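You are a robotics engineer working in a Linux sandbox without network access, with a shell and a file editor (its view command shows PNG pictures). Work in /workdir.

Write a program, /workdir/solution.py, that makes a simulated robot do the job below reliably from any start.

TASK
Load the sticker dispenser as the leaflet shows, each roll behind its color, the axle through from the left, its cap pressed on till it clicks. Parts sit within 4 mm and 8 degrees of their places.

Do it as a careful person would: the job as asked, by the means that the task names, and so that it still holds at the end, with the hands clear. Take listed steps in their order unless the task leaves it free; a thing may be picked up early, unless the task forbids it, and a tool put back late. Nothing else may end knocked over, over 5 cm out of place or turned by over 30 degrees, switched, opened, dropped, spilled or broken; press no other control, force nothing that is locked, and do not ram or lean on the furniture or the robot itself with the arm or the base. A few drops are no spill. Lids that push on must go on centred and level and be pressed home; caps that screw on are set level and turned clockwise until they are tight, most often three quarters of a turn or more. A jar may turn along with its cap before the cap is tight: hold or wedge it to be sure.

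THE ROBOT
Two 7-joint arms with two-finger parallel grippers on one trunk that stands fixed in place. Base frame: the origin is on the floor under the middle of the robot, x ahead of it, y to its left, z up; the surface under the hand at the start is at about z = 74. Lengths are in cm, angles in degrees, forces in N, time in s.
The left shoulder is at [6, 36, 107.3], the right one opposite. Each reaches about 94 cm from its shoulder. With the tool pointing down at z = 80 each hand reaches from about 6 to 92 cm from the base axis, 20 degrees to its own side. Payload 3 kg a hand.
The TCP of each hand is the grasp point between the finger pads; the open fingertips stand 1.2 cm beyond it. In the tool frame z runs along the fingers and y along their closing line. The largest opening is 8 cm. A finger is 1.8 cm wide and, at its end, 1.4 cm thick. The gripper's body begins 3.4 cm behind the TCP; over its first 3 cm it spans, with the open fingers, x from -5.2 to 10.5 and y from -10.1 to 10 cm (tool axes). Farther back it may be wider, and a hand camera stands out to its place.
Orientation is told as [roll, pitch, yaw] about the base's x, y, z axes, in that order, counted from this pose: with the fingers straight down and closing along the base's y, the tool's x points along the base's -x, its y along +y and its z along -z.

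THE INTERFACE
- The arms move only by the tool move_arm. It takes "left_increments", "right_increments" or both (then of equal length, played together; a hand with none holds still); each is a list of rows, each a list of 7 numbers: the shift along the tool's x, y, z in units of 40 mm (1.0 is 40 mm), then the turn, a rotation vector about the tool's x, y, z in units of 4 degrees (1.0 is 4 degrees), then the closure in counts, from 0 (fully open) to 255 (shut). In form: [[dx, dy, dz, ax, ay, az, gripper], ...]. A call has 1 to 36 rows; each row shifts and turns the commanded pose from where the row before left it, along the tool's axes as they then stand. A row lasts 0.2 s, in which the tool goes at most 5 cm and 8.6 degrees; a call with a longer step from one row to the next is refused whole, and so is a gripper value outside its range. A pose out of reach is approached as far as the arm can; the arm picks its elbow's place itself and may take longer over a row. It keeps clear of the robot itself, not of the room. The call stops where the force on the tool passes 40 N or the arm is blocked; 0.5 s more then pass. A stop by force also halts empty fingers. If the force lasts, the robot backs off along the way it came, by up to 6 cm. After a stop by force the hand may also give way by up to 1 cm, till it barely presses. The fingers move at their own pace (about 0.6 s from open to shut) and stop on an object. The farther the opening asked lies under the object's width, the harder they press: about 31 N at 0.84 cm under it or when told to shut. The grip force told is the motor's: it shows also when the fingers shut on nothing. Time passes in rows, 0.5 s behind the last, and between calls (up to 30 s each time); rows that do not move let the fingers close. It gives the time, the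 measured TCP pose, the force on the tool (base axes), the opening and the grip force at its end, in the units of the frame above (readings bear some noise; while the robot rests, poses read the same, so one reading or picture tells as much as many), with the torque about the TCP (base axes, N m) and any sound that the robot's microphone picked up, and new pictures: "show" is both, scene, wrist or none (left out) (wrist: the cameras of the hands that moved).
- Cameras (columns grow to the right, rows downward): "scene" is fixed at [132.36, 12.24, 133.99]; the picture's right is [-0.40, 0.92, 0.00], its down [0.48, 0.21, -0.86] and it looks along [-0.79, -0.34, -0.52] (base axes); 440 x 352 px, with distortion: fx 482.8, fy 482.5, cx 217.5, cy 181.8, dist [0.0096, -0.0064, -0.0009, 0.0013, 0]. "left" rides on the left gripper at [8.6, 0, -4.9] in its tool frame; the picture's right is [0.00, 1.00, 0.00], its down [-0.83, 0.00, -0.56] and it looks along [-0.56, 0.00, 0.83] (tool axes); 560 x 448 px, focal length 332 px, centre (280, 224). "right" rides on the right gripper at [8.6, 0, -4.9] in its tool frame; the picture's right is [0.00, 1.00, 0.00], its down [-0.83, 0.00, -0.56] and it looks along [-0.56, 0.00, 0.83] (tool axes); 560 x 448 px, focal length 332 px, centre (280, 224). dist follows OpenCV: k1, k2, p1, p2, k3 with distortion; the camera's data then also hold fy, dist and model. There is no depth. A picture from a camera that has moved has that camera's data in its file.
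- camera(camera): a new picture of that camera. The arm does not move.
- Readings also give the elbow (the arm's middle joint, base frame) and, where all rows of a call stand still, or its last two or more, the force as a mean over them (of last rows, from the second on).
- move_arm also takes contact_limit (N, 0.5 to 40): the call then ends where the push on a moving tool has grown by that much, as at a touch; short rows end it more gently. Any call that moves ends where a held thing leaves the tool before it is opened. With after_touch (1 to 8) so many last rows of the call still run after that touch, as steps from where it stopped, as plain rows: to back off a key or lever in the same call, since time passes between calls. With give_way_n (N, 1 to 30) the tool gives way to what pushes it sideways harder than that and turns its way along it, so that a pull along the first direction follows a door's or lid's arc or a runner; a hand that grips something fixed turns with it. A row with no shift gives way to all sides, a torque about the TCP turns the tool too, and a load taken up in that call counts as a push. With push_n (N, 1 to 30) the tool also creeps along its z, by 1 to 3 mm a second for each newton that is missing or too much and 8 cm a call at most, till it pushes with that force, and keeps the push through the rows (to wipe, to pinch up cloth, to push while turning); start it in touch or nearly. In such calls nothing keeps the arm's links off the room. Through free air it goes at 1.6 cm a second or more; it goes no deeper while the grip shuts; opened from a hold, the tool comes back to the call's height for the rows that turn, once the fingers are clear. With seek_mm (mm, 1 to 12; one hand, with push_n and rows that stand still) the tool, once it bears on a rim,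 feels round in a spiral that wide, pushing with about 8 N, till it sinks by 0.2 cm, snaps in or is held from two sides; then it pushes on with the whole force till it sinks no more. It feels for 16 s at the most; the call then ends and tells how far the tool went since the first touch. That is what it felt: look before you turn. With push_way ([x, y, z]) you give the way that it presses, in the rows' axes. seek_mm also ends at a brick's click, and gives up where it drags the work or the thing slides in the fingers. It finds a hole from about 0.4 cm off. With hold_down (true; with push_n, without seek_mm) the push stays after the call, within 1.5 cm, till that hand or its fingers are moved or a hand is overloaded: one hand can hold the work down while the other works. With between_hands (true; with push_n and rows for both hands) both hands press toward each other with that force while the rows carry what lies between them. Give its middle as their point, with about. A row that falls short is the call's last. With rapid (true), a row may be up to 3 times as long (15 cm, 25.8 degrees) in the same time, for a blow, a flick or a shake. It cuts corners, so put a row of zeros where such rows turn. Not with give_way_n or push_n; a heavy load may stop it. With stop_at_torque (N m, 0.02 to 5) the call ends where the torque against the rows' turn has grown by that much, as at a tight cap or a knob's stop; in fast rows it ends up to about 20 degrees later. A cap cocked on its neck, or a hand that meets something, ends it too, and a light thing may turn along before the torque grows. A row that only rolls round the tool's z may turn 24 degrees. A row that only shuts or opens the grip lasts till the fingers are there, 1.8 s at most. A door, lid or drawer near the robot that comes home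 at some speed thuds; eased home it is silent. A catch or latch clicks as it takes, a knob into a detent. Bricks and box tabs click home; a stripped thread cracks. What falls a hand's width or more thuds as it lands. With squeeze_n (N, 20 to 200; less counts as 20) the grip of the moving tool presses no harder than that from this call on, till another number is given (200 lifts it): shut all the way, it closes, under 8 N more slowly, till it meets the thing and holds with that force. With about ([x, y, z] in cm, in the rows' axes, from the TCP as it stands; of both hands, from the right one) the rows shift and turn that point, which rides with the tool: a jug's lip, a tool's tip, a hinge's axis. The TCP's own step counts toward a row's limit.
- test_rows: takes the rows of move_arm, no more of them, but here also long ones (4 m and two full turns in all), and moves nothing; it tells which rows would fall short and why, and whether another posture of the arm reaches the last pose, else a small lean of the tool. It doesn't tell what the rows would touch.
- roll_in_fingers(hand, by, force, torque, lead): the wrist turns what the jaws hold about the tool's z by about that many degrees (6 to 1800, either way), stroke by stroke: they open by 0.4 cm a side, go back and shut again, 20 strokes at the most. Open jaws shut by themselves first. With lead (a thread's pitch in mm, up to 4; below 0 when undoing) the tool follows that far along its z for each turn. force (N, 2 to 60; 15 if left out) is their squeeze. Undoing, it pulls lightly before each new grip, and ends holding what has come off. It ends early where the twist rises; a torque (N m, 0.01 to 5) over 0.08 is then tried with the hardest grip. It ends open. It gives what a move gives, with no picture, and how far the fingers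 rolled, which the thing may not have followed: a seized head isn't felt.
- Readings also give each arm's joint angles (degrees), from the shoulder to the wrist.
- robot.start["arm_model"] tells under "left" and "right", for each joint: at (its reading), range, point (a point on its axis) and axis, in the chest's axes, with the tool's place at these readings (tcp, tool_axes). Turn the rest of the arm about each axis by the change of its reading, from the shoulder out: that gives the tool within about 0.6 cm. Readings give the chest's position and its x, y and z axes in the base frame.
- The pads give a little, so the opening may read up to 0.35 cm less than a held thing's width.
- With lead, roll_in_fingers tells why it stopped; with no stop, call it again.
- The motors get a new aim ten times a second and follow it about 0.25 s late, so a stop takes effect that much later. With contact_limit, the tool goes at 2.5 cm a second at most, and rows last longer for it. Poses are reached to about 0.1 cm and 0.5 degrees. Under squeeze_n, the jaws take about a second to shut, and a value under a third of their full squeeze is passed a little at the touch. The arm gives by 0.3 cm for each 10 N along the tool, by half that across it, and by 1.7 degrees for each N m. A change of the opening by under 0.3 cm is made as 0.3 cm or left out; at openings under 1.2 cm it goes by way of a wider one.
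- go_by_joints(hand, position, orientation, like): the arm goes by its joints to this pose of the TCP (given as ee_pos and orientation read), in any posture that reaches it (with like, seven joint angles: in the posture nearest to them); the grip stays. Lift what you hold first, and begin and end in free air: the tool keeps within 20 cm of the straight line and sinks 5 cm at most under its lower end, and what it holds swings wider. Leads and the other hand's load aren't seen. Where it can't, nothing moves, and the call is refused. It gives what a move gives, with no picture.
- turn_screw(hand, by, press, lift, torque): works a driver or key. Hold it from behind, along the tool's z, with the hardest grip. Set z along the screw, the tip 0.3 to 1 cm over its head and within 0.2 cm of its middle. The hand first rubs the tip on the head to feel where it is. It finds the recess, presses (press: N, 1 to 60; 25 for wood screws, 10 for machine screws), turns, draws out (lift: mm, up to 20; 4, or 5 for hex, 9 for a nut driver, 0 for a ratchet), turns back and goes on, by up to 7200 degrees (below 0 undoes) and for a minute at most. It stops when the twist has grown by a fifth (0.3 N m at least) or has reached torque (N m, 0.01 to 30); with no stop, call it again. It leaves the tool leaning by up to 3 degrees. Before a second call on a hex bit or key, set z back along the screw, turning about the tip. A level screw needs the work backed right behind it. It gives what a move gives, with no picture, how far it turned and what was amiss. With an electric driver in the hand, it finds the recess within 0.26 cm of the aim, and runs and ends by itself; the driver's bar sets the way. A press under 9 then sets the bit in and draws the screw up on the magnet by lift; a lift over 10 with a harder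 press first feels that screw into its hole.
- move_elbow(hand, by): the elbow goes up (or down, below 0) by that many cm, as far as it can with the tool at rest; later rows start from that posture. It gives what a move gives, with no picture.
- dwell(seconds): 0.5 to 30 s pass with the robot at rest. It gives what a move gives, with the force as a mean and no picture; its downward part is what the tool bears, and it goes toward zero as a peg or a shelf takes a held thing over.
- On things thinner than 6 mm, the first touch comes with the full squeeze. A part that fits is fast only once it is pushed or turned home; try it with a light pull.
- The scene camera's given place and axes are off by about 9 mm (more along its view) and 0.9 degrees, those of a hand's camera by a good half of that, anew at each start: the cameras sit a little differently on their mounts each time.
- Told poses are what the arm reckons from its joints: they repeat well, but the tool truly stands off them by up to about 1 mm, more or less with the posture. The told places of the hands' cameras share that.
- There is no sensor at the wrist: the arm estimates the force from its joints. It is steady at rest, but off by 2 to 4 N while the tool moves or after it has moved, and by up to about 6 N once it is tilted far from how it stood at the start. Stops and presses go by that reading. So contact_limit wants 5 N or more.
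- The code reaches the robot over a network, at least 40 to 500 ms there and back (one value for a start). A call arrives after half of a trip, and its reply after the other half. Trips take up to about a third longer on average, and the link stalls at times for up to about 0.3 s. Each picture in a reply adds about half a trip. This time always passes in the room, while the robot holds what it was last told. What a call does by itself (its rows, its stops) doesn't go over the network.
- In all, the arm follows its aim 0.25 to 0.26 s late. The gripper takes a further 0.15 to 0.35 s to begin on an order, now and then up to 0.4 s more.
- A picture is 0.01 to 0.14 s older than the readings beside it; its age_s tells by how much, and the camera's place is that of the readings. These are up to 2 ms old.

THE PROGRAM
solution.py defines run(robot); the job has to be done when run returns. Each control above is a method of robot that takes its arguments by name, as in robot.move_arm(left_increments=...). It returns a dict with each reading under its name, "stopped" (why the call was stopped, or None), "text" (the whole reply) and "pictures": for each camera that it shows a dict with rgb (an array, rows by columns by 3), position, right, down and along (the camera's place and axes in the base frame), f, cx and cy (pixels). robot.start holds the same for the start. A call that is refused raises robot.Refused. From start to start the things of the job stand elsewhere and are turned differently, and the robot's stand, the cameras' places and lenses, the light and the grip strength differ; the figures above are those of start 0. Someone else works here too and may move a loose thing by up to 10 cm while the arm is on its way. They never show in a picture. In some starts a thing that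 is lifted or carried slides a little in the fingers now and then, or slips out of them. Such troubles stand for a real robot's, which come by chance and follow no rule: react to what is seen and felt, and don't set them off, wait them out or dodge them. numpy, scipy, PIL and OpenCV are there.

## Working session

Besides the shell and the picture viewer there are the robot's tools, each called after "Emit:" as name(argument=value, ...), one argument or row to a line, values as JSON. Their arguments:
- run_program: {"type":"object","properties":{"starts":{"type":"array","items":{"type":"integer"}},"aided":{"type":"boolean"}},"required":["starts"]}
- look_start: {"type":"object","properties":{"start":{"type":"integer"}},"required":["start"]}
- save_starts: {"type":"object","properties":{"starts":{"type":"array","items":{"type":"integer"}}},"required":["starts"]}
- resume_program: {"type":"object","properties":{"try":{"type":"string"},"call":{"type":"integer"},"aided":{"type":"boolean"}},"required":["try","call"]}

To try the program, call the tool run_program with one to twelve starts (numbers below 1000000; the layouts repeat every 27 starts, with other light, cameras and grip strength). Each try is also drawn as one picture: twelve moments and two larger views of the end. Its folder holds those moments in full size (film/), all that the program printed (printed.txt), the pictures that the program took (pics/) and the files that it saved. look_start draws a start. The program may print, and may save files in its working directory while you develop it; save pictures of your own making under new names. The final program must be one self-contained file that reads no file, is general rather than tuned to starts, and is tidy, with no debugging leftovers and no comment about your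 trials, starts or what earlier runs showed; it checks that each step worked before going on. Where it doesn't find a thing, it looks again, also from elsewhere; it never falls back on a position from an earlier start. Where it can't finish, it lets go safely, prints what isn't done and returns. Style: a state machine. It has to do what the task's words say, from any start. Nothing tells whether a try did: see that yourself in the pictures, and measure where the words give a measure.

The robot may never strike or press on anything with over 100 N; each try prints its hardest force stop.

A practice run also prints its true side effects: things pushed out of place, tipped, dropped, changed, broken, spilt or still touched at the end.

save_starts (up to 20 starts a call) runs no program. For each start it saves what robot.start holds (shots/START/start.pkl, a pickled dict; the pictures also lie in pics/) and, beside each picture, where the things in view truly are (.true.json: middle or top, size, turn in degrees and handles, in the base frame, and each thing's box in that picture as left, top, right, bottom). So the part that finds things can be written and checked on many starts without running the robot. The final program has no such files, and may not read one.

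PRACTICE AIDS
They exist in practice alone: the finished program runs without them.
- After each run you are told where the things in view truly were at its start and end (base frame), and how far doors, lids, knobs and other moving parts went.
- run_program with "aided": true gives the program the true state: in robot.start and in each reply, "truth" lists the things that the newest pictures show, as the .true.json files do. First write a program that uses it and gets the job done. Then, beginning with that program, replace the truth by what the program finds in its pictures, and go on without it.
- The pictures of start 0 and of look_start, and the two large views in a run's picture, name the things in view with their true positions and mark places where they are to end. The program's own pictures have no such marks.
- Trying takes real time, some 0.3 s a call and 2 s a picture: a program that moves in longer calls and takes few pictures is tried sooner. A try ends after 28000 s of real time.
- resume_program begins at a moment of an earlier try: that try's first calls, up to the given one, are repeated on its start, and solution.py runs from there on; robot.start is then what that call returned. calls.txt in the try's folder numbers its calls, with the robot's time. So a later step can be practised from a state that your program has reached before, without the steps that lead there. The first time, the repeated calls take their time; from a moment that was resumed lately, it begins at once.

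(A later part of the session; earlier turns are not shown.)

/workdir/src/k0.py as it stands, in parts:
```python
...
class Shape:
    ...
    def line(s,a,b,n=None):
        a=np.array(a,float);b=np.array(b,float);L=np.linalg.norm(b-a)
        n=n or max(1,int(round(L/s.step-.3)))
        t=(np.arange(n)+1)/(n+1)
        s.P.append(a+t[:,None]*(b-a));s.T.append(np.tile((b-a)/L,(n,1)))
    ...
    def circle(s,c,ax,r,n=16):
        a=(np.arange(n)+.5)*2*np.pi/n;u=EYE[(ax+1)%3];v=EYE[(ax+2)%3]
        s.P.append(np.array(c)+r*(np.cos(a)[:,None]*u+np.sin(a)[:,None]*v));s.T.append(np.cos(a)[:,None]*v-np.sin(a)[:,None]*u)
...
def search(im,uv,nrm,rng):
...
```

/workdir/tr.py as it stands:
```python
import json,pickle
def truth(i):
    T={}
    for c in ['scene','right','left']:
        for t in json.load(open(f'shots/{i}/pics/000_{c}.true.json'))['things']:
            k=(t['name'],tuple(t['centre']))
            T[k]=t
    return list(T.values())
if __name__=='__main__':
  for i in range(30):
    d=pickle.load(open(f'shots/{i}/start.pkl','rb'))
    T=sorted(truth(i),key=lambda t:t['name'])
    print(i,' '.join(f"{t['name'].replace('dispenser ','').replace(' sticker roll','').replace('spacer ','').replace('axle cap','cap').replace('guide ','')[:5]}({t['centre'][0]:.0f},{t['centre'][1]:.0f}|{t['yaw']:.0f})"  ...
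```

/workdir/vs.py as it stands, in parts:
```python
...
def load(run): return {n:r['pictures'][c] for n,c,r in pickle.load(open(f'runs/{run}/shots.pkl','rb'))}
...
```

View /workdir/runs/007_start0/film.png

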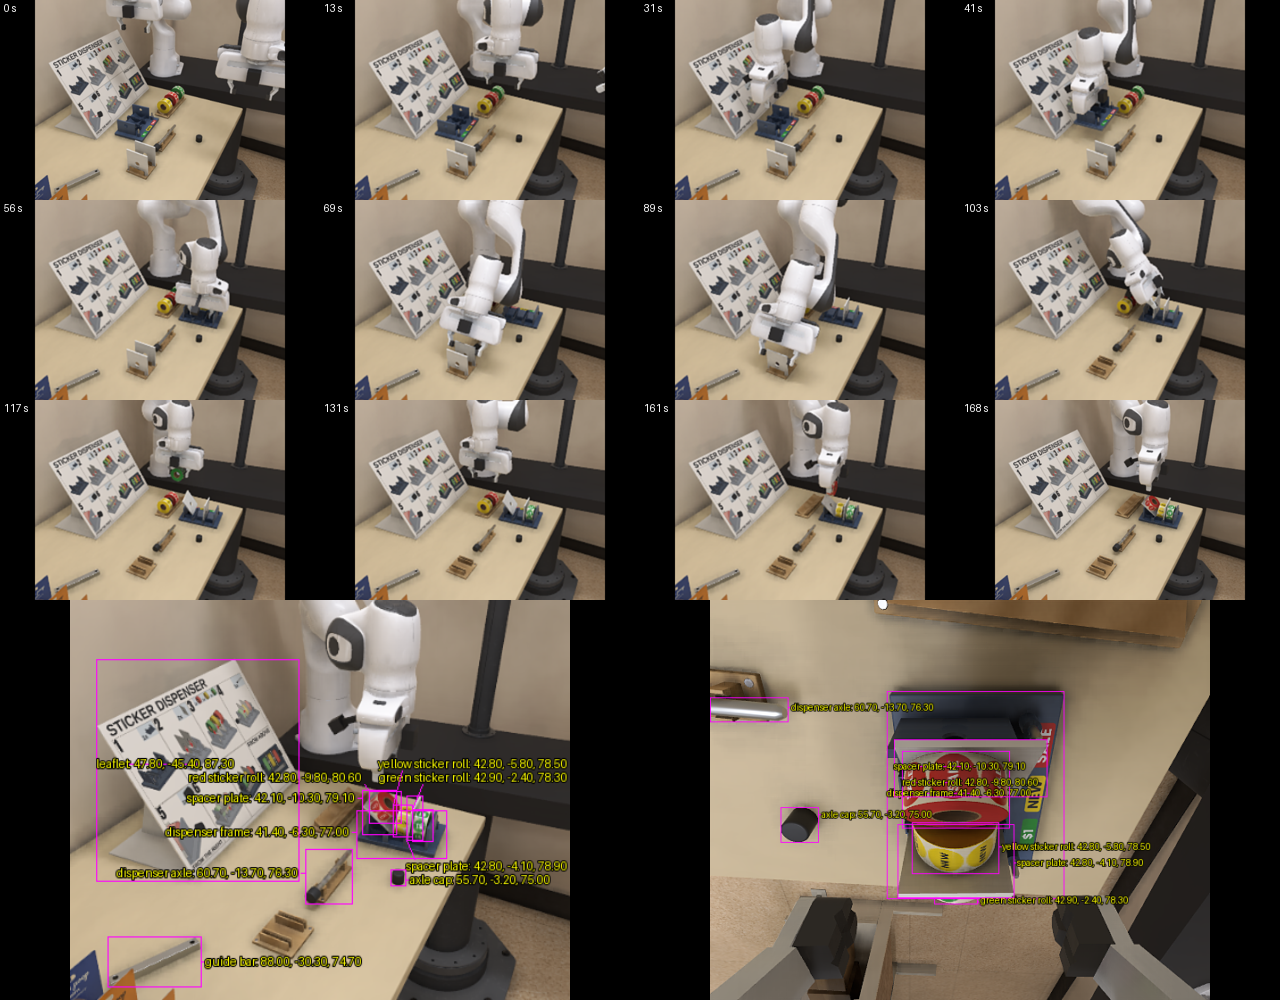

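View /workdir/start0/pics/000_scene.png

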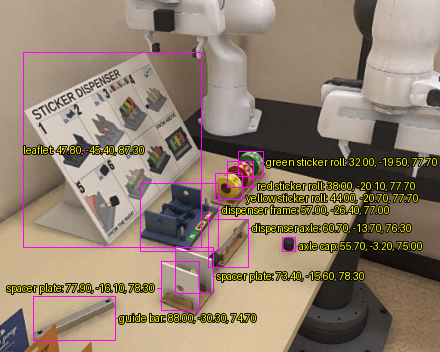

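```bash
cd /workdir; python tr.py; python - <<'E'
import pickle
d=pickle.load(open('shots/0/start.pkl','rb'))
import pprint
pprint.pprint(d['arm_model'],width=200)
print([k for k in d])
print({k:(v if k!='rgb' else v.shape) for k,v in d['pictures']['scene'].items()})
print({k:(v if k!='rgb' else v.shape) for k,v in d['pictures']['left'].items()})
E
cat shots/0/pics/000_scene.true.json | head -c 2500
```

```text
0 cap(56,-3|83) axle(61,-14|-96) frame(57,-26|179) bar(88,-30|149) leafl(48,-45|178) red(38,-20|-40) plate(78,-16|174) plate(73,-16|174) z 74.0 L [60, 11, 98] R [45, -32, 108]
1 cap(50,-2|68) axle(62,-3|-84) frame(61,-15|-8) bar(80,9|161) leafl(70,-38|-172) red(41,-14|-27) plate(80,-2|-174) plate(75,-2|-174) z 74.0 L [60, 16, 107] R [44, -26, 99]
2 cap(48,-1|12) axle(57,-10|-94) frame(60,-23|-7) bar(63,-2|45) leafl(56,-41|174) red(34,-17|-38) plate(74,-12|176) plate(70,-12|176) z 74.0 L [53, 6, 99] R [50, -32, 100]
3 cap(39,-13|100) cherr(103,-1|176) cherr(103,-7|176) axle(59,-12|-94) frame(64,-26|-168) bar(65,-0|153) leafl(56,-47|177) red(37,-19|-37) plate(76,-14|176) plate(72,-13|176) z 74.0 L [66, 5, 102] R [47, -40, 99]
4 cap(55,-11|111) axle(61,-21|-97) frame(56,-35|-19) bar(76,-40|-14) leafl(51,-54|175) red(38,-27|-40) plate(78,-23|173) plate(74,-23|173) z 74.0 L [48, 4, 104] R [42, -53, 102]
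5 cap(53,-8|167) axle(67,-9|-93) frame(62,-21|-113) bar(60,1|-128) leafl(68,-45|176) red(45,-16|-37) plate(84,-10|177) plate(80,-10|177) z 74.0 L [54, 12, 104] R [49, -31, 98]
6 cap(52,-1|92) cherr(101,6|-175) cherr(102,-0|-175) axle(60,-11|-85) frame(63,-25|26) bar(66,2|6) leafl(63,-46|-177) red(38,-22|-28) plate(77,-10|-175) plate(72,-11|-175) z 74.0 L [67, 11, 105] R [41, -34, 102]
7 cap(47,-9|62) axle(58,-11|-94) frame(55,-23|175) bar(49,-2|-40) leafl(47,-43|169) red(36,-18|-37) plate(76,-13|176) plate(71,-12|176) z 74.0 L [48, 6, 99] R [48, -35, 107]
8 cap(36,-2|-59) axle(59,-5|-86) frame(57,-17|-92) bar(49,4|172) leafl(62,-40|-178) red(38,-15|-29) plate(77,-4|-176) plate(72,-4|-176) z 74.0 L [58, 13, 109] R [40, -28, 99]
9 cap(46,-13|-44) axle(61,-12|-89) frame(75,-26|-92) bar(87,-8|-19) leafl(65,-47|-179) red(39,-21|-33) plate(78,-12|-179) plate(74,-13|-179) z 74.0 L [61, 13, 106] R [49, -39, 104]
10 cap(39,1|88) axle(61,-0|-85) frame(65,-11|101) bar(46,9|-40) leafl(63,-33|-173) red(40,-11|-29) plate(78,1|-175) plate(74,0|-175) z 74.0 L [60, 23, 108] R [58, -27, 99]
11 cap(64,5|70) axle(69,-4|-89) frame(71,-19|4) bar(44,-2|-176) leafl(66,-39|179) red(48,-13|-33) plate(87,-4|-179) plate(82,-4|-179) z 74.0 L [57, 20, 100] R [48, -34, 105]
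12 cap(59,-18|-151) axle(65,-7|-87) frame(78,-20|-13) bar(57,3|72) leafl(65,-41|-176) red(44,-16|-31) plate(82,-6|-177) plate(78,-7|-177) z 74.0 L [52, 10, 104] R [54, -30, 101]
13 cap(49,6|-59) axle(56,-4|-88) frame(59,-15|-2) bar(70,6|-160) leafl(62,-38|-178) red(35,-13|-32) plate(74,-4|-178) plate(69,-4|-178) z 74.0 L [63, 13, 108] R [53, -26, 103]
14 cap(44,-2|106) axle(59,-8|-91) frame(61,-22|15) bar(35,-6|-32) leafl(56,-42|177) red(37,-16|-35) plate(77,-9|179) plate(72,-8|179) z 74.0 L [57, 11, 102] R [46, -32, 104]
15 cap(52,-3|57) axle(57,-9|-93) frame(59,-23|-109) bar(46,-6|-88) leafl(52,-44|178) red(35,-17|-37) plate(74,-11|177) plate(70,-11|177) z 74.0 L [48, 6, 102] R [48, -37, 106]
16 cap(51,3|109) axle(60,-6|-86) frame(64,-18|-65) bar(62,5|-85) leafl(61,-41|-179) red(39,-16|-30) plate(77,-5|-176) plate(73,-6|-176) z 74.0 L [49, 17, 107] R [50, -38, 104]
17 cap(55,-3|22) axle(69,3|-52) frame(79,-6|43) bar(55,6|-164) red(57,-17|4) plate(83,14|-142) plate(80,11|-142) z 74.0 L [59, 17, 103] R [46, -26, 107]
18 cap(51,2|99) axle(68,1|-85) frame(69,-12|-143) bar(68,12|-102) leafl(68,-34|-176) red(47,-10|-29) plate(85,2|-175) plate(81,1|-175) z 74.0 L [60, 20, 109] R [50, -21, 100]
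19 cap(51,-21|166) axle(56,-8|-92) frame(67,-20|-7) bar(57,6|16) leafl(60,-38|175) red(34,-15|-36) plate(73,-9|178) plate(69,-9|178) z 74.0 L [51, 8, 101] R [44, -31, 100]
20 cap(53,-9|-57) axle(57,-16|-90) frame(56,-28|31) bar(63,-4|37) leafl(57,-50|177) red(35,-24|-34) plate(74,-16|180) plate(70,-16|180) z 74.0 L [41, 5, 108] R [46, -48, 103]
21 cap(49,-1|101) axle(61,-7|-93) frame(58,-20|75) bar(42,2|87) leafl(62,-42|177) red(39,-15|-36) plate(78,-8|177) plate(74,-8|177) z 74.0 L [66, 17, 103] R [50, -42, 103]
22 cap(46,-6|124) axle(62,-12|-85) frame(61,-25|93) bar(63,-2|22) leafl(58,-45|-175) red(41,-22|-29) plate(80,-11|-175) plate(75,-11|-175) z 74.0 L [53, 9, 104] R [44, -39, 105]
23 cap(46,-5|140) axle(61,-7|-89) frame(63,-20|-153) bar(57,2|-165) leafl(64,-40|-179) red(39,-16|-33) plate(78,-7|-179) plate(74,-7|-179) z 74.0 L [48, 5, 99] R [47, -39, 107]
24 apric(99,-14|178) apric(99,-20|178) cap(37,-11|-50) cherr(100,-2|178) cherr(99,-8|178) axle(56,-14|-92) frame(56,-28|87) bar(55,-6|-147) leafl(48,-49|-180) red(34,-22|-36) plate(73,-15|178) plate(69,-15|178) z 74.3 L [68, 1, 101] R [40, -34, 102]
25 cap(58,-2|-97) axle(65,-8|-93) frame(63,-21|-162) bar(73,4|-30) leafl(52,-41|175) red(42,-16|-37) plate(82,-10|177) plate(78,-10|177) z 74.0 L [59, 16, 105] R [52, -36, 107]
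26 apric(70,49|-92) cap(68,-14|-125) cherr(58,49|-92) cherr(64,49|-92) axle(70,6|-2) frame(82,6|-16) bar(61,-13|-77) red(78,-16|54) plate(71,23|-92) plate(71,19|-92) z 74.3 L [46, 25, 104] R [57, -22, 102]
27 cap(56,-3|83) axle(61,-14|-96) frame(57,-26|179) bar(88,-30|149) leafl(48,-45|178) red(38,-20|-40) plate(78,-16|174) plate(73,-16|174) z 74.0 L [54, 3, 108] R [48, -48, 102]
28 cap(50,-2|68) axle(62,-3|-84) frame(61,-15|-8) bar(80,9|161) leafl(70,-38|-172) red(41,-14|-27) plate(80,-2|-174) plate(75,-2|-174) z 74.0 L [53, 16, 99] R [54, -32, 109]
29 cap(48,-1|12) cherr(101,0|176) axle(57,-10|-94) frame(60,-23|-7) bar(63,-2|45) leafl(56,-41|174) red(34,-17|-38) plate(74,-12|176) plate(70,-12|176) z 74.0 L [65, 4, 105] R [49, -30, 102]
{'left': {'at': [19.26, 13.91, 5.94, 113.68, -1.81, 52.52, 26.19],
          'axis': [[0.0, 0.0, -1.0], [0.3299, 0.944, 0.0], [-0.227, 0.0793, -0.9707], [0.423, 0.9058, -0.0249], [-0.7122, 0.3493, 0.6089], [0.4404, 0.8978, 0.0001], [0.0004, -0.0003, 1.0]],
          'point': [[6.0, 36.0, 0.0], [6.0, 36.0, 0.0], [13.17, 33.49, 30.67], [20.41, 30.06, 28.7], [52.38, 14.67, 11.86], [52.38, 14.67, 11.86], [60.28, 10.8, 1.16]],
          'range': [[-164.0, 164.0], [-99.0, 99.0], [-164.0, 164.0], [6.0, 174.0], [-164.0, 164.0], [-33.0, 179.0], [-209.0, 119.0]],
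          'slides': [False, False, False, False, False, False, False],
          'tcp': [60.27, 10.8, -8.84],
          'tool_axes': [[-1.0, -0.001, 0.0004], [-0.001, 1.0, 0.0003], [-0.0004, 0.0003, -1.0]]},
 'right': {'at': [0.97, -27.27, 4.84, 144.74, 2.47, 62.49, 3.97],
           'axis': [[0.0, 0.0, 1.0], [-0.0169, 0.9999, 0.0], [-0.4582, -0.0077, 0.8888], [-0.0918, 0.995, -0.0387], [0.8845, 0.0637, -0.4622], [-0.072, 0.9974, -0.0004], [-0.0004, -0.0004, -1.0]],
           'point': [[6.0, -36.0, 0.0], [6.0, -36.0, 0.0], [-8.48, -36.24, 28.09], [-1.18, -35.42, 31.85], [36.55, -32.35, 21.41], [36.55, -32.35, 21.41], [45.33, -31.72, 10.71]],
           'range': [[-164.0, 164.0], [-99.0, 99.0], [-164.0, 164.0], [6.0, 174.0], [-164.0, 164.0], [-33.0, 179.0], [-209.0, 119.0]],
           'slides': [False, False, False, False, False, False, False],
           'tcp': [45.32, -31.72, 0.71],
           'tool_axes': [[-1.0, -0.0028, 0.0004], [-0.0028, 1.0, -0.0004], [-0.0004, -0.0004, -1.0]]}}
['stopped', 'text', 'time_s', 'left_ee_pos', 'left_orientation', 'left_wrist_force', 'left_moment', 'left_finger_gap', 'left_grip_force', 'left_joint angles', 'left_elbow', 'right_ee_pos', 'right_orientation', 'right_wrist_force', 'right_moment', 'right_finger_gap', 'right_grip_force', 'right_joint angles', 'right_elbow', 'chest position', 'chest axes', 'pictures', 'arm_model']
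{'position': array([132.36,  12.24, 133.99]), 'right': array([-0.3962,  0.9182,  0.    ]), 'down': array([ 0.4754,  0.2051, -0.8556]), 'along': array([-0.7856, -0.3389, -0.5177]), 'f': 482.8, 'cx': 217.5, 'cy': 181.8, 'fy': 482.5, 'dist': array([ 0.0096, -0.0064, -0.0009,  0.0013,  0.    ]), 'model': 'radial', 'age_s': 0.028, 'rgb': (352, 440, 3)}
{'position': array([ 51.74,  10.67, 103.2 ]), 'right': array([ 2.e-04,  1.e+00, -6.e-04]), 'down': array([8.265e-01, 2.000e-04, 5.629e-01]), 'along': array([ 5.629e-01, -7.000e-04, -8.265e-01]), 'f': 332.4, 'cx': 280.0, 'cy': 224.0, 'age_s': 0.045, 'rgb': (448, 560, 3)}
{"time_s": 0.0, "things": [{"name": "dispenser frame", "centre": [57.0, -26.4, 77.0], "size": [15.0, 11.0, 6.0], "yaw": 179.0, "tilt": 0, "foot_top_z": [74.0, 80.0], "box": [140, 183, 218, 251]}, {"name": "green sticker roll", "centre": [32.0, -19.5, 77.7], "size": [5.7, 5.7, 2.5], "yaw": -41.0, "tilt": 90, "foot_top_z": [74.9, 80.6], "box": [238, 151, 263, 176]}, {"name": "yellow sticker roll", "centre": [44.0, -20.7, 77.7], "size": [5.7, 5.7, 2.5], "yaw": -41.0, "tilt": 90, "foot_top_z": [74.9, 80.6], "box": [215, 173, 242, 199]}, {"name": "red sticker roll", "centre": [38.0, -20.1, 77.7], "size": [5.7, 5.7, 2.5], "yaw": -40.0, "tilt": 90, "foot_top_z": [74.9, 80.6], "box": [227, 161, 253, 187]}, {"name": "spacer plate", "centre": [77.9, -16.1, 78.3], "size": [0.4, 7.0, 7.4], "yaw": 174.0, "tilt": 0, "foot_top_z": [74.6, 82.0], "box": [161, 261, 199, 310]}, {"name": "spacer plate", "centre": [73.4, -15.6, 78.3], "size": [0.4, 7.0, 7.4], "yaw": 174.0, "tilt": 0, "foot_top_z": [74.6, 82.0], "box": [175, 247, 213, 293]}, {"name": "dispenser axle", "centre": [60.7, -13.7, 76.3], "size": [2.2, 2.2, 15.3], "yaw": -96.0, "tilt": 90, "foot_top_z": [75.0, 77.6], "box":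 [208, 219, 248, 267]}, {"name": "guide bar", "centre": [88.0, -30.3, 74.7], "size": [13.2, 1.4, 1.4], "yaw": 149.0, "tilt": 0, "foot_top_z": [74.0, 75.4], "box": [33, 296, 115, 340]}, {"name": "axle cap", "centre": [55.7, -3.2, 75.0], "size": [2.2, 2.2, 2.0], "yaw": 83.0, "tilt": 0, "foot_top_z": [74.0, 76.0], "box": [282, 237, 295, 251]}, {"name": "leaflet", "centre": [47.8, -45.4, 87.3], "size": [42.0, 19.3, 26.5], "yaw": 178.0, "tilt": 0, "foot_top_z": [74.0, 100.5], "box": [23, 52, 201, 247]}]}
```

```bash
cd /workdir; cat > kin.py <<'E'
import numpy as np,pickle
from scipy.spatial.transform import Rotation as Rot
d=pickle.load(open('shots/0/start.pkl','rb'))
def fk(h,q,d=d):
    m=d['arm_model'][h];R=np.eye(3);t=np.zeros(3);pts=[]
    for a,p,q0,qi in zip(m['axis'],m['point'],m['at'],q):
        a=np.array(a)/np.linalg.norm(a);p=np.array(p);pts.append(R@p+t)
        Ri=Rot.from_rotvec(a*np.radians(qi-q0)).as_matrix()
        t=t+R@(p-Ri@p);R=R@Ri
    c=np.array(d['chest position']);A=np.array(d['chest axes']).T
    return np.array(pts)@A.T+c,A@(R@m['tcp']+t)+c,A@R@np.array(m['tool_axes']).T
if __name__=='__main__':
    import re
    for l in open('runs/007_start0/printed.txt'):
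        m=re.search(r'J \[(.*?)\] (.*)',l)
        if m:
            q=eval(m.group(1));P,t,R=fk('right',q)
            S,E,W=P[0],P[3],P[4]
            ax=(W-S)/np.linalg.norm(W-S);e=E-S-ax*((E-S)@ax);up=np.array([0,0,1])-ax*ax[2];up/=np.linalg.norm(up)
            sw=np.degrees(np.arctan2(np.cross(up,e)@ax,up@e))
            print(np.round(q),'tcp',t.round(0),'elbow',E.round(1),'wrist',W.round(0),'sw %.0f'%sw,m.group(2)[30:60])
    for h in ('left','right'):
        P,t,R=fk(h,[0]*7);print(h,P.round(2),t.round(2),R.round(3))
E
python kin.py
```

```text
[ 31.   4.  -0. 134.  -0.  42. -59.] tcp [ 50. -10.  95.] elbow [ 14.8 -30.8 138.3] wrist [ 42. -14. 116.] sw -0 
[ 51.  39. -33. 113.  14.   2.  21.] tcp [ 73. -15.  89.] elbow [ 25.5 -19.2 127.4] wrist [ 55. -17. 101.] sw -20 
[ 45.  49. -26. 110.  16.  -4.  22.] tcp [ 73. -16.  81.] elbow [ 28.7 -18.2 122.6] wrist [ 54. -17.  93.] sw -20 
[ 51.  38. -34. 114.  14.   3.  21.] tcp [ 73. -15.  90.] elbow [ 25.1 -19.4 127.9] wrist [ 55. -17. 102.] sw -20 
[-48.  41.  73. 148. -43.   8. -32.] tcp [43. -3. 90.] elbow [ 27.  -47.4 129.6] wrist [ 38. -21. 103.] sw 39 : the arm was blocked (forearm
[-37.  42.  58. 147. -46.   0. -34.] tcp [43. -4. 84.] elbow [ 29.7 -45.2 127.8] wrist [ 38. -22.  97.] sw 36 
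[-30.  43.  49. 145. -47.  -4. -34.] tcp [43. -4. 81.] elbow [ 31.3 -43.1 126.6] wrist [ 38. -22.  94.] sw 34 
[-50.  42.  72. 149. -44.   8. -33.] tcp [43. -4. 90.] elbow [ 26.8 -48.3 129.3] wrist [ 38. -22. 102.] sw 40 
[ 43.  43. -28. 104.   8.   6.  24.] tcp [ 78. -16.  89.] elbow [ 28.3 -20.6 125.5] wrist [ 59. -18. 101.] sw -19 
[ 40.  53. -25. 100.  10.   0.  25.] tcp [ 78. -16.  81.] elbow [ 31.  -19.8 120.6] wrist [ 59. -18.  93.] sw -20 
[ 43.  42. -29. 104.   8.   7.  24.] tcp [ 78. -16.  90.] elbow [ 28.  -20.8 126. ] wrist [ 59. -18. 102.] sw -19 
[-51.  34.  70. 148. -36.   2. -30.] tcp [48. -8. 90.] elbow [ 24.6 -46.6 131.9] wrist [ 39. -24. 103.] sw 32 : the arm was blocked (forearm
[-45.  39.  64. 149. -40.   1. -36.] tcp [45. -7. 87.] elbow [ 27.2 -46.9 129.6] wrist [ 38. -24. 100.] sw 35  the arm was blocked; the comm
[-41.  42.  56. 150. -43.  -2. -40.] tcp [43. -8. 83.] elbow [ 29.  -46.9 127.7] wrist [ 37. -25.  96.] sw 36  the force on the tool changed
[-46.  42.  61. 151. -43.   1. -40.] tcp [43. -8. 85.] elbow [ 27.8 -48.2 128.3] wrist [ 37. -25.  98.] sw 37  the arm was blocked (forearm 
[-119.   26.  143.  171.  -29.   31.   53.] tcp [ 32. -19.  90.] elbow [  6.5 -45.2 138.6] wrist [ 26. -27. 110.] sw 15 : the arm was blocked (forearm
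[-110.  -11.  156.  166.   52.    6.    0.] tcp [ 32. -20.  78.] elbow [ 13.8 -24.3 136.8] wrist [ 23. -19.  99.] sw -5 
[-106.   22.  127.  171.  -39.   29.   64.] tcp [ 32. -20.  87.] elbow [ 10.2 -44.9 138.4] wrist [ 27. -27. 108.] sw 18  the arm was blocked (forearm 
[-23.  23.  64. 136. -34.  39. -23.] tcp [43. -2. 88.] elbow [ 23.4 -35.3 134.9] wrist [ 39. -10. 109.] sw 21 
[-11.  32.  49. 134. -47.  33. -14.] tcp [43. -2. 81.] elbow [ 28.  -33.8 131.3] wrist [ 41. -11. 102.] sw 23 
[ -8.  34.  45. 133. -50.  32. -12.] tcp [43. -2. 79.] elbow [ 29.2 -33.3 130.1] wrist [ 41. -11. 100.] sw 24 
[-24.  22.  65. 136. -32.  39. -24.] tcp [43. -2. 89.] elbow [ 22.5 -35.3 135.4] wrist [ 39. -10. 110.] sw 20 
[-43. -14.  68. 154.  24.  34.  10.] tcp [ 44. -21.  90.] elbow [  7.7 -27.1 138.7] wrist [ 35. -21. 111.] sw -13 
[-108.  -23.  139.  149.   54.   20.  -12.] tcp [ 44. -21.  79.] elbow [ 16.6 -20.5 134. ] wrist [ 36. -19. 100.] sw -15 
[-52. -10.  78. 154.  19.  30.  14.] tcp [ 44. -21.  88.] elbow [ 10.2 -28.2 138.7] wrist [ 35. -22. 109.] sw -9 
[-33.  20.  69. 141. -33.  36. -27.] tcp [43. -6. 88.] elbow [ 21.6 -37.  136. ] wrist [ 39. -14. 109.] sw 19 
[-17.  29.  50. 139. -48.  31. -17.] tcp [43. -6. 81.] elbow [ 26.9 -35.9 132.4] wrist [ 40. -15. 102.] sw 22 
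[-15.  32.  47. 138. -52.  30. -14.] tcp [43. -6. 80.] elbow [ 28.4 -35.8 131.1] wrist [ 41. -15. 100.] sw 23 
[-37.  19.  73. 141. -31.  37. -29.] tcp [43. -6. 90.] elbow [ 20.7 -37.1 136.4] wrist [ 39. -14. 110.] sw 18 
[-105.   22.  125.  162.  -32.   35.   55.] tcp [ 38. -20.  90.] elbow [ 10.5 -45.  138.4] wrist [ 32. -27. 111.] sw 18 
[-106.  -16.  144.  158.   53.   12.   -8.] tcp [ 38. -20.  79.] elbow [ 14.8 -22.9 135.9] wrist [ 29. -19. 100.] sw -9  the force on the tool passed 
[-98.  18. 118. 162. -33.  31.  55.] tcp [ 38. -20.  88.] elbow [ 12.3 -43.4 138.5] wrist [ 32. -27. 109.] sw 16 
[-49.  24.  79. 145. -40.  38. -26.] tcp [ 43. -10.  88.] elbow [ 21.4 -41.2 135.6] wrist [ 39. -18. 109.] sw 23 
[-30.  30.  57. 143. -53.  31. -18.] tcp [ 43. -10.  82.] elbow [ 26.3 -39.6 132.6] wrist [ 40. -19. 102.] sw 25 
[-28.  31.  55. 142. -54.  30. -16.] tcp [ 43. -10.  81.] elbow [ 27.  -39.5 132.1] wrist [ 40. -19. 102.] sw 25  the force on the tool changed
[-52.  21.  83. 145. -36.  38. -30.] tcp [ 43. -10.  89.] elbow [ 20.  -40.7 136.4] wrist [ 38. -18. 110.] sw 21 
left [[  5.97  36.   107.31]
 [  5.97  36.   107.31]
 [  5.97  36.   138.91]
 [ 14.22  36.   138.91]
 [  5.97  36.01 177.31]
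 [  5.97  36.01 177.31]
 [ -2.83  36.01 188.01]] [ -2.82  36.01 198.01] [[ 1. -0.  0.]
 [ 0.  1.  0.]
 [-0. -0.  1.]]
right [[  5.99 -36.   107.31]
 [  5.99 -36.   107.31]
 [  5.99 -35.99 138.91]
 [ 14.24 -35.99 138.9 ]
 [  5.99 -36.   177.3 ]
 [  5.99 -36.   177.3 ]
 [ -2.81 -36.   187.99]] [ -2.81 -35.99 197.99] [[ 1. -0.  0.]
 [ 0.  1.  0.]
 [-0. -0.  1.]]
```

```bash
cd /workdir; python - <<'E'
import cv2,numpy as np
ims=[]
for i in range(27):
    im=cv2.imread(f'shots/{i}/pics/000_scene.png');cv2.putText(im,str(i),(5,25),0,.9,(0,0,255),2);ims.append(cv2.resize(im,None,fx=.72,fy=.72,interpolation=cv2.INTER_AREA))
ims+= [ims[0]*0]*3
cv2.imwrite('v/all.png',np.vstack([np.hstack(ims[i:i+6]) for i in range(0,30,6)]))
E
```

```text
(no output)
```

View /workdir/v/all.png

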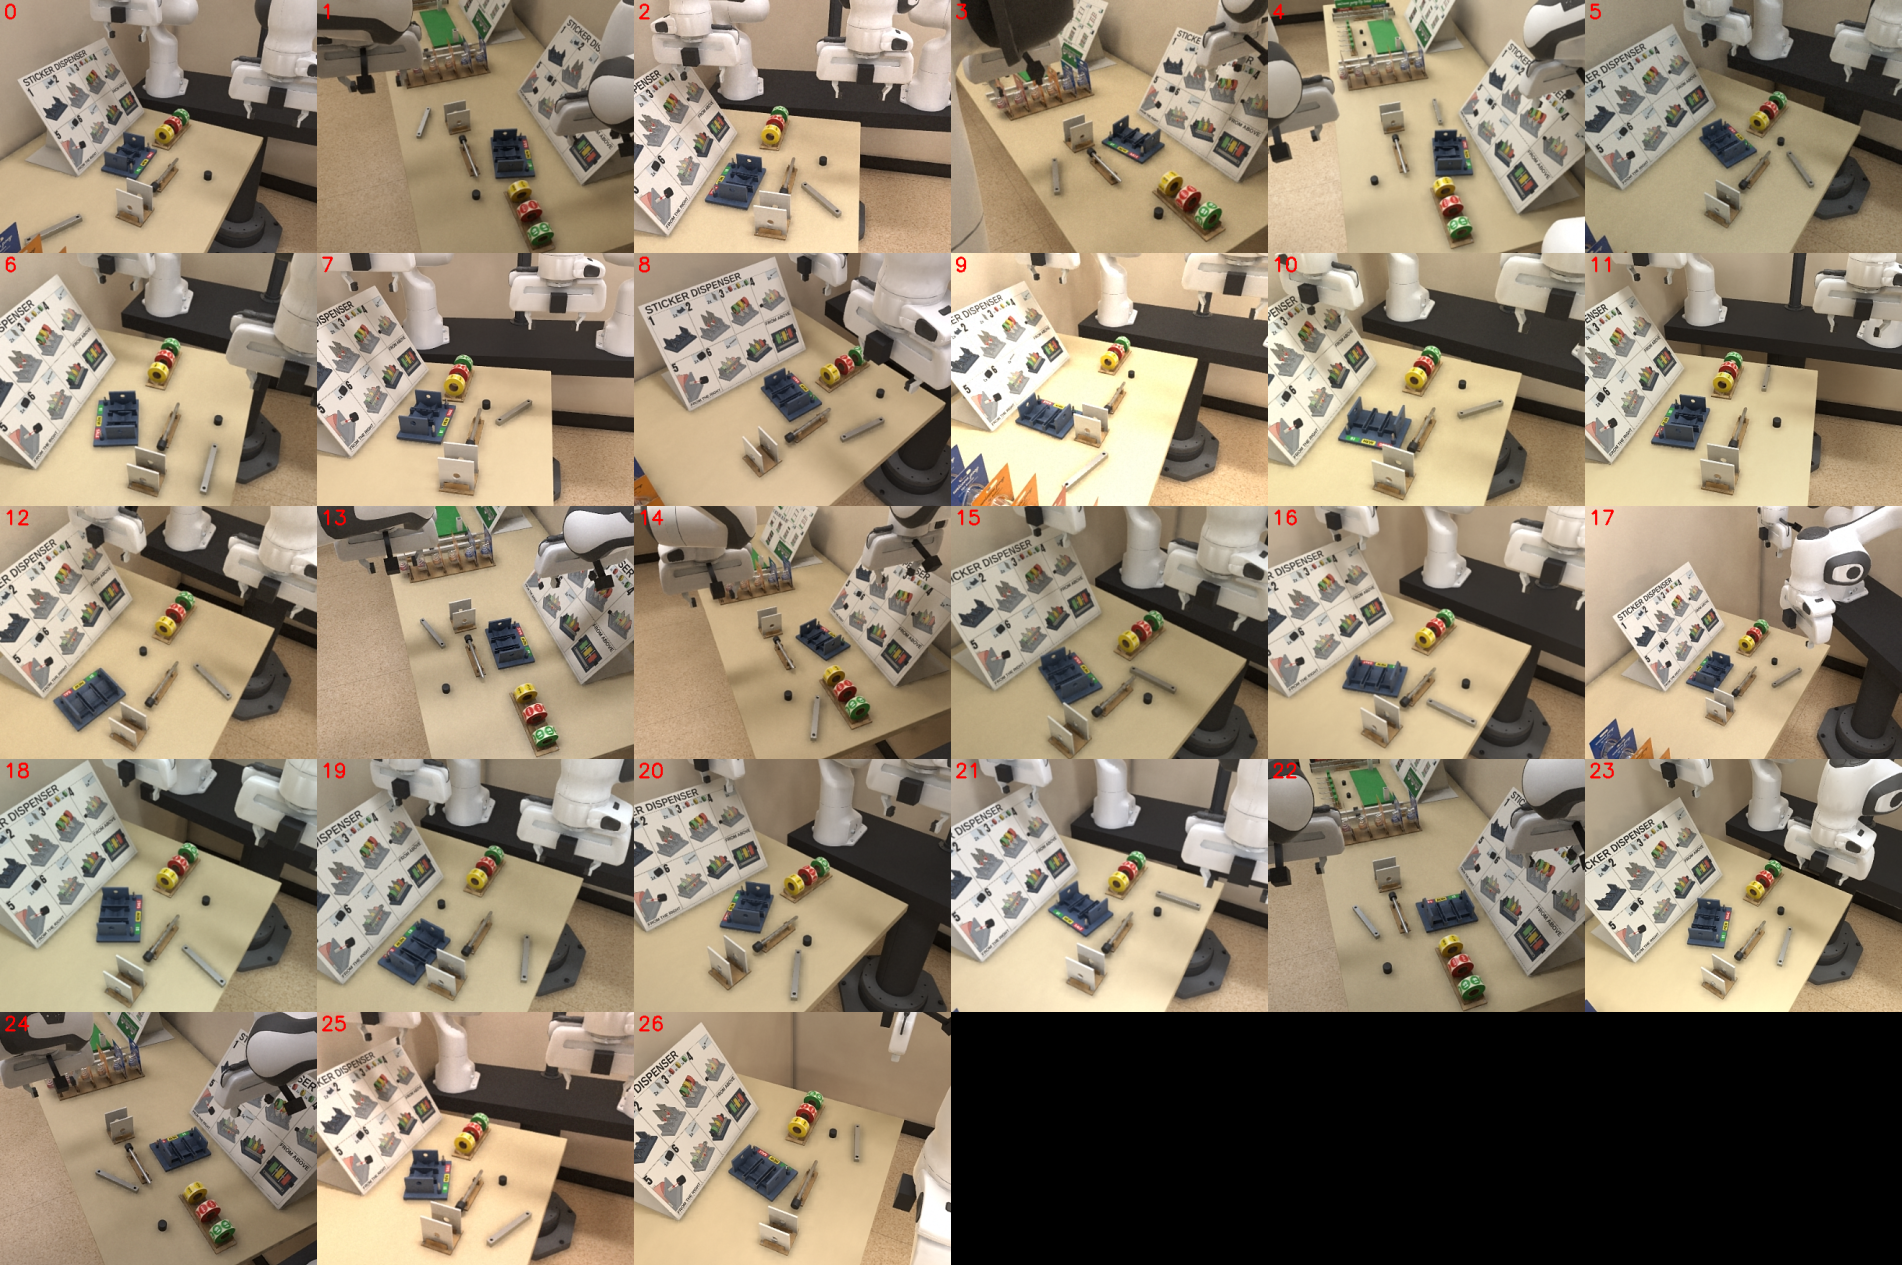

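```bash
cd /workdir; cat > mn.py <<'E'
from kin import *
import re
def jac(h,q):
    _,t,R=fk(h,q);J=np.zeros((6,7))
    for j in range(7):
        q2=np.array(q,float);q2[j]+=.01;_,t2,R2=fk(h,q2)
        J[:3,j]=(t2-t)/.01;J[3:,j]=np.degrees(Rot.from_matrix(R2@R.T).as_rotvec())/.01
    return t,R,J
Q=[]
for l in open('runs/007_start0/printed.txt'):
    m=re.search(r'J \[(.*?)\] (.*)',l)
    if m:Q.append(np.array(eval(m.group(1))))
for a,b in list(zip(Q,Q[1:]))[:32]:
    _,t0,R0=fk('right',a);_,t1,R1=fk('right',b);q=a.copy();n=30;rv=Rot.from_matrix(R1@R0.T).as_rotvec()
    for i in range(1,n+1):
        for _ in range(2):
            t,R,J=jac('right',q);e=np.r_[t0+(t1-t0)*i/n-t,np.degrees(Rot.from_matrix(Rot.from_rotvec(rv*i/n).as_matrix()@R0@R.T).as_rotvec())]
            q+=np.linalg.pinv(J)@e
    print(b.round(0),(q-b).round(0))
E
python mn.py
cat > lay.py <<'E'
from tr import truth
import numpy as np,cv2
ims=[]
for i in range(27):
    T=truth(i);ax=[t for t in T if t['name']=='dispenser axle'][0];a=np.radians(ax['yaw']+90);o=np.array(ax['centre'][:2]);R=np.array([[np.cos(a),np.sin(a)],[-np.sin(a),np.cos(a)]])
    im=np.full((330,400,3),255,np.uint8);S=3.2
    px=lambda p:tuple(np.round([270+S*p[0],185-S*p[1]]).astype(int).tolist())
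    def box(c,yaw,l,w,col,loc=False):
        b=np.radians(yaw);Rb=np.array([[np.cos(b),-np.sin(b)],[np.sin(b),np.cos(b)]])
        P=np.array([[l,w],[-l,w],[-l,-w],[l,-w]])/2@Rb.T+c[:2]
        if not loc:P=(P-o)@R.T
        cv2.polylines(im,[np.array([px(p) for p in P])],True,col,1,cv2.LINE_AA)
    for t in T:
        n=t['name'];c=np.array(t['centre'])
        if 'roll' in n or n=='dispenser axle':continue
        box(c,t['yaw'],t['size'][0],t['size'][1],(255,0,0) if 'frame' in n else (0,0,0))
        if 'frame' in n:
            b=np.radians(t['yaw']);cv2.circle(im,px(R@(c[:2]-o-7*np.array([np.cos(b),np.sin(b)]))),3,(0,200,0),-1)
    box(np.array([-22,-8.7]),0,18,6,(0,128,255),1);box(np.array([0,0]),0,15.3,3,(0,128,255),1);box(np.array([15,0]),0,7,7,(0,128,255),1)
    cv2.line(im,px((-35,15)),px((40,15)),(128,128,128))
    for s,col in (((6,36),(0,160,0)),((6,-36),(0,0,255))):
        p=R@(np.array(s)-o);cv2.circle(im,px(p),int(8*S),col,1);cv2.circle(im,px(p),int(76*S),col,1,cv2.LINE_AA)
    cv2.putText(im,str(i),(5,25),0,.8,(0,0,0),2);cv2.rectangle(im,(0,0),(399,329),(0,0,0));ims.append(im)
ims+=[ims[0]*0]*3
cv2.imwrite('v/lay.png',cv2.resize(np.vstack([np.hstack(ims[i:i+6]) for i in range(0,30,6)]),None,fx=.8,fy=.8,interpolation=cv2.INTER_AREA))
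E
python lay.py
```

```text
[ 51.  39. -33. 113.  14.   2.  21.] [-1. -0.  0.  0. -2. -0.  2.]
[ 45.  49. -26. 110.  16.  -4.  22.] [ 0.  0.  0. -0.  0.  0. -0.]
[ 51.  38. -34. 114.  14.   3.  21.] [ 0.  0. -0. -0.  0.  0. -0.]
[-48.  41.  73. 148. -43.   8. -32.] [-0.  0. -0. -0. -0.  0.  0.]
[-37.  42.  58. 147. -46.   0. -34.] [-0.  0. -0. -0. -0.  0.  0.]
[-30.  43.  49. 145. -47.  -4. -34.] [-0.  0. -0. -0. -0.  0.  0.]
[-50.  42.  72. 149. -44.   8. -33.] [-0.  0. -0. -0. -0.  0.  0.]
[ 43.  43. -28. 104.   8.   6.  24.] [-0. -0.  0.  0. -1. -0.  0.]
[ 40.  53. -25. 100.  10.   0.  25.] [ 0.  0. -0. -0.  0.  0. -0.]
[ 43.  42. -29. 104.   8.   7.  24.] [ 0.  0. -0. -0.  0.  0. -0.]
[-51.  34.  70. 148. -36.   2. -30.] [-0.  0. -0. -0. -1.  0.  0.]
[-45.  39.  64. 149. -40.   1. -36.] [-0.  0. -0. -0. -0.  0.  0.]
[-41.  42.  56. 150. -43.  -2. -40.] [ 0. -0.  0.  0.  0. -0. -0.]
[-46.  42.  61. 151. -43.   1. -40.] [ 0. -0.  0.  0.  0. -0. -0.]
[-119.   26.  143.  171.  -29.   31.   53.] [ 2.  1. -3. -0. -2.  1.  2.]
[-110.  -11.  156.  166.   52.    6.    0.] [-6.  1.  5.  1. -5. -1.  3.]
[-106.   22.  127.  171.  -39.   29.   64.] [-1. -0.  1.  0.  1. -0. -1.]
[-23.  23.  64. 136. -34.  39. -23.] [ 1. -1. -1.  0.  1. -0. -1.]
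[-11.  32.  49. 134. -47.  33. -14.] [-0.  0.  0. -0. -0.  0.  0.]
[ -8.  34.  45. 133. -50.  32. -12.] [-0.  0.  0. -0. -0.  0.  0.]
[-24.  22.  65. 136. -32.  39. -24.] [ 0. -0. -0.  0.  0. -0. -0.]
[-43. -14.  68. 154.  24.  34.  10.] [ 0.  0. -0.  0. -0. -0.  0.]
[-108.  -23.  139.  149.   54.   20.  -12.] [  80.   45.  -99.    1. -100.   -3.   72.]
[-52. -10.  78. 154.  19.  30.  14.] [-1. -0.  1. -0.  1.  0. -1.]
[-33.  20.  69. 141. -33.  36. -27.] [-2.  2.  2. -0. -3.  1.  2.]
[-17.  29.  50. 139. -48.  31. -17.] [-1.  0.  1. -0. -1.  0.  0.]
[-15.  32.  47. 138. -52.  30. -14.] [ 1. -1. -1.  0.  1. -0. -1.]
[-37.  19.  73. 141. -31.  37. -29.] [-0.  0.  0. -0. -0.  0.  0.]
[-105.   22.  125.  162.  -32.   35.   55.] [-0. -0.  0.  0.  0. -0. -0.]
[-106.  -16.  144.  158.   53.   12.   -8.] [ 2. -0. -1. -0.  1.  0. -1.]
[-98.  18. 118. 162. -33.  31.  55.] [-1. -1.  2.  0.  1. -0. -1.]
[-49.  24.  79. 145. -40.  38. -26.] [ 0. -0. -0.  0.  0. -0. -0.]
```

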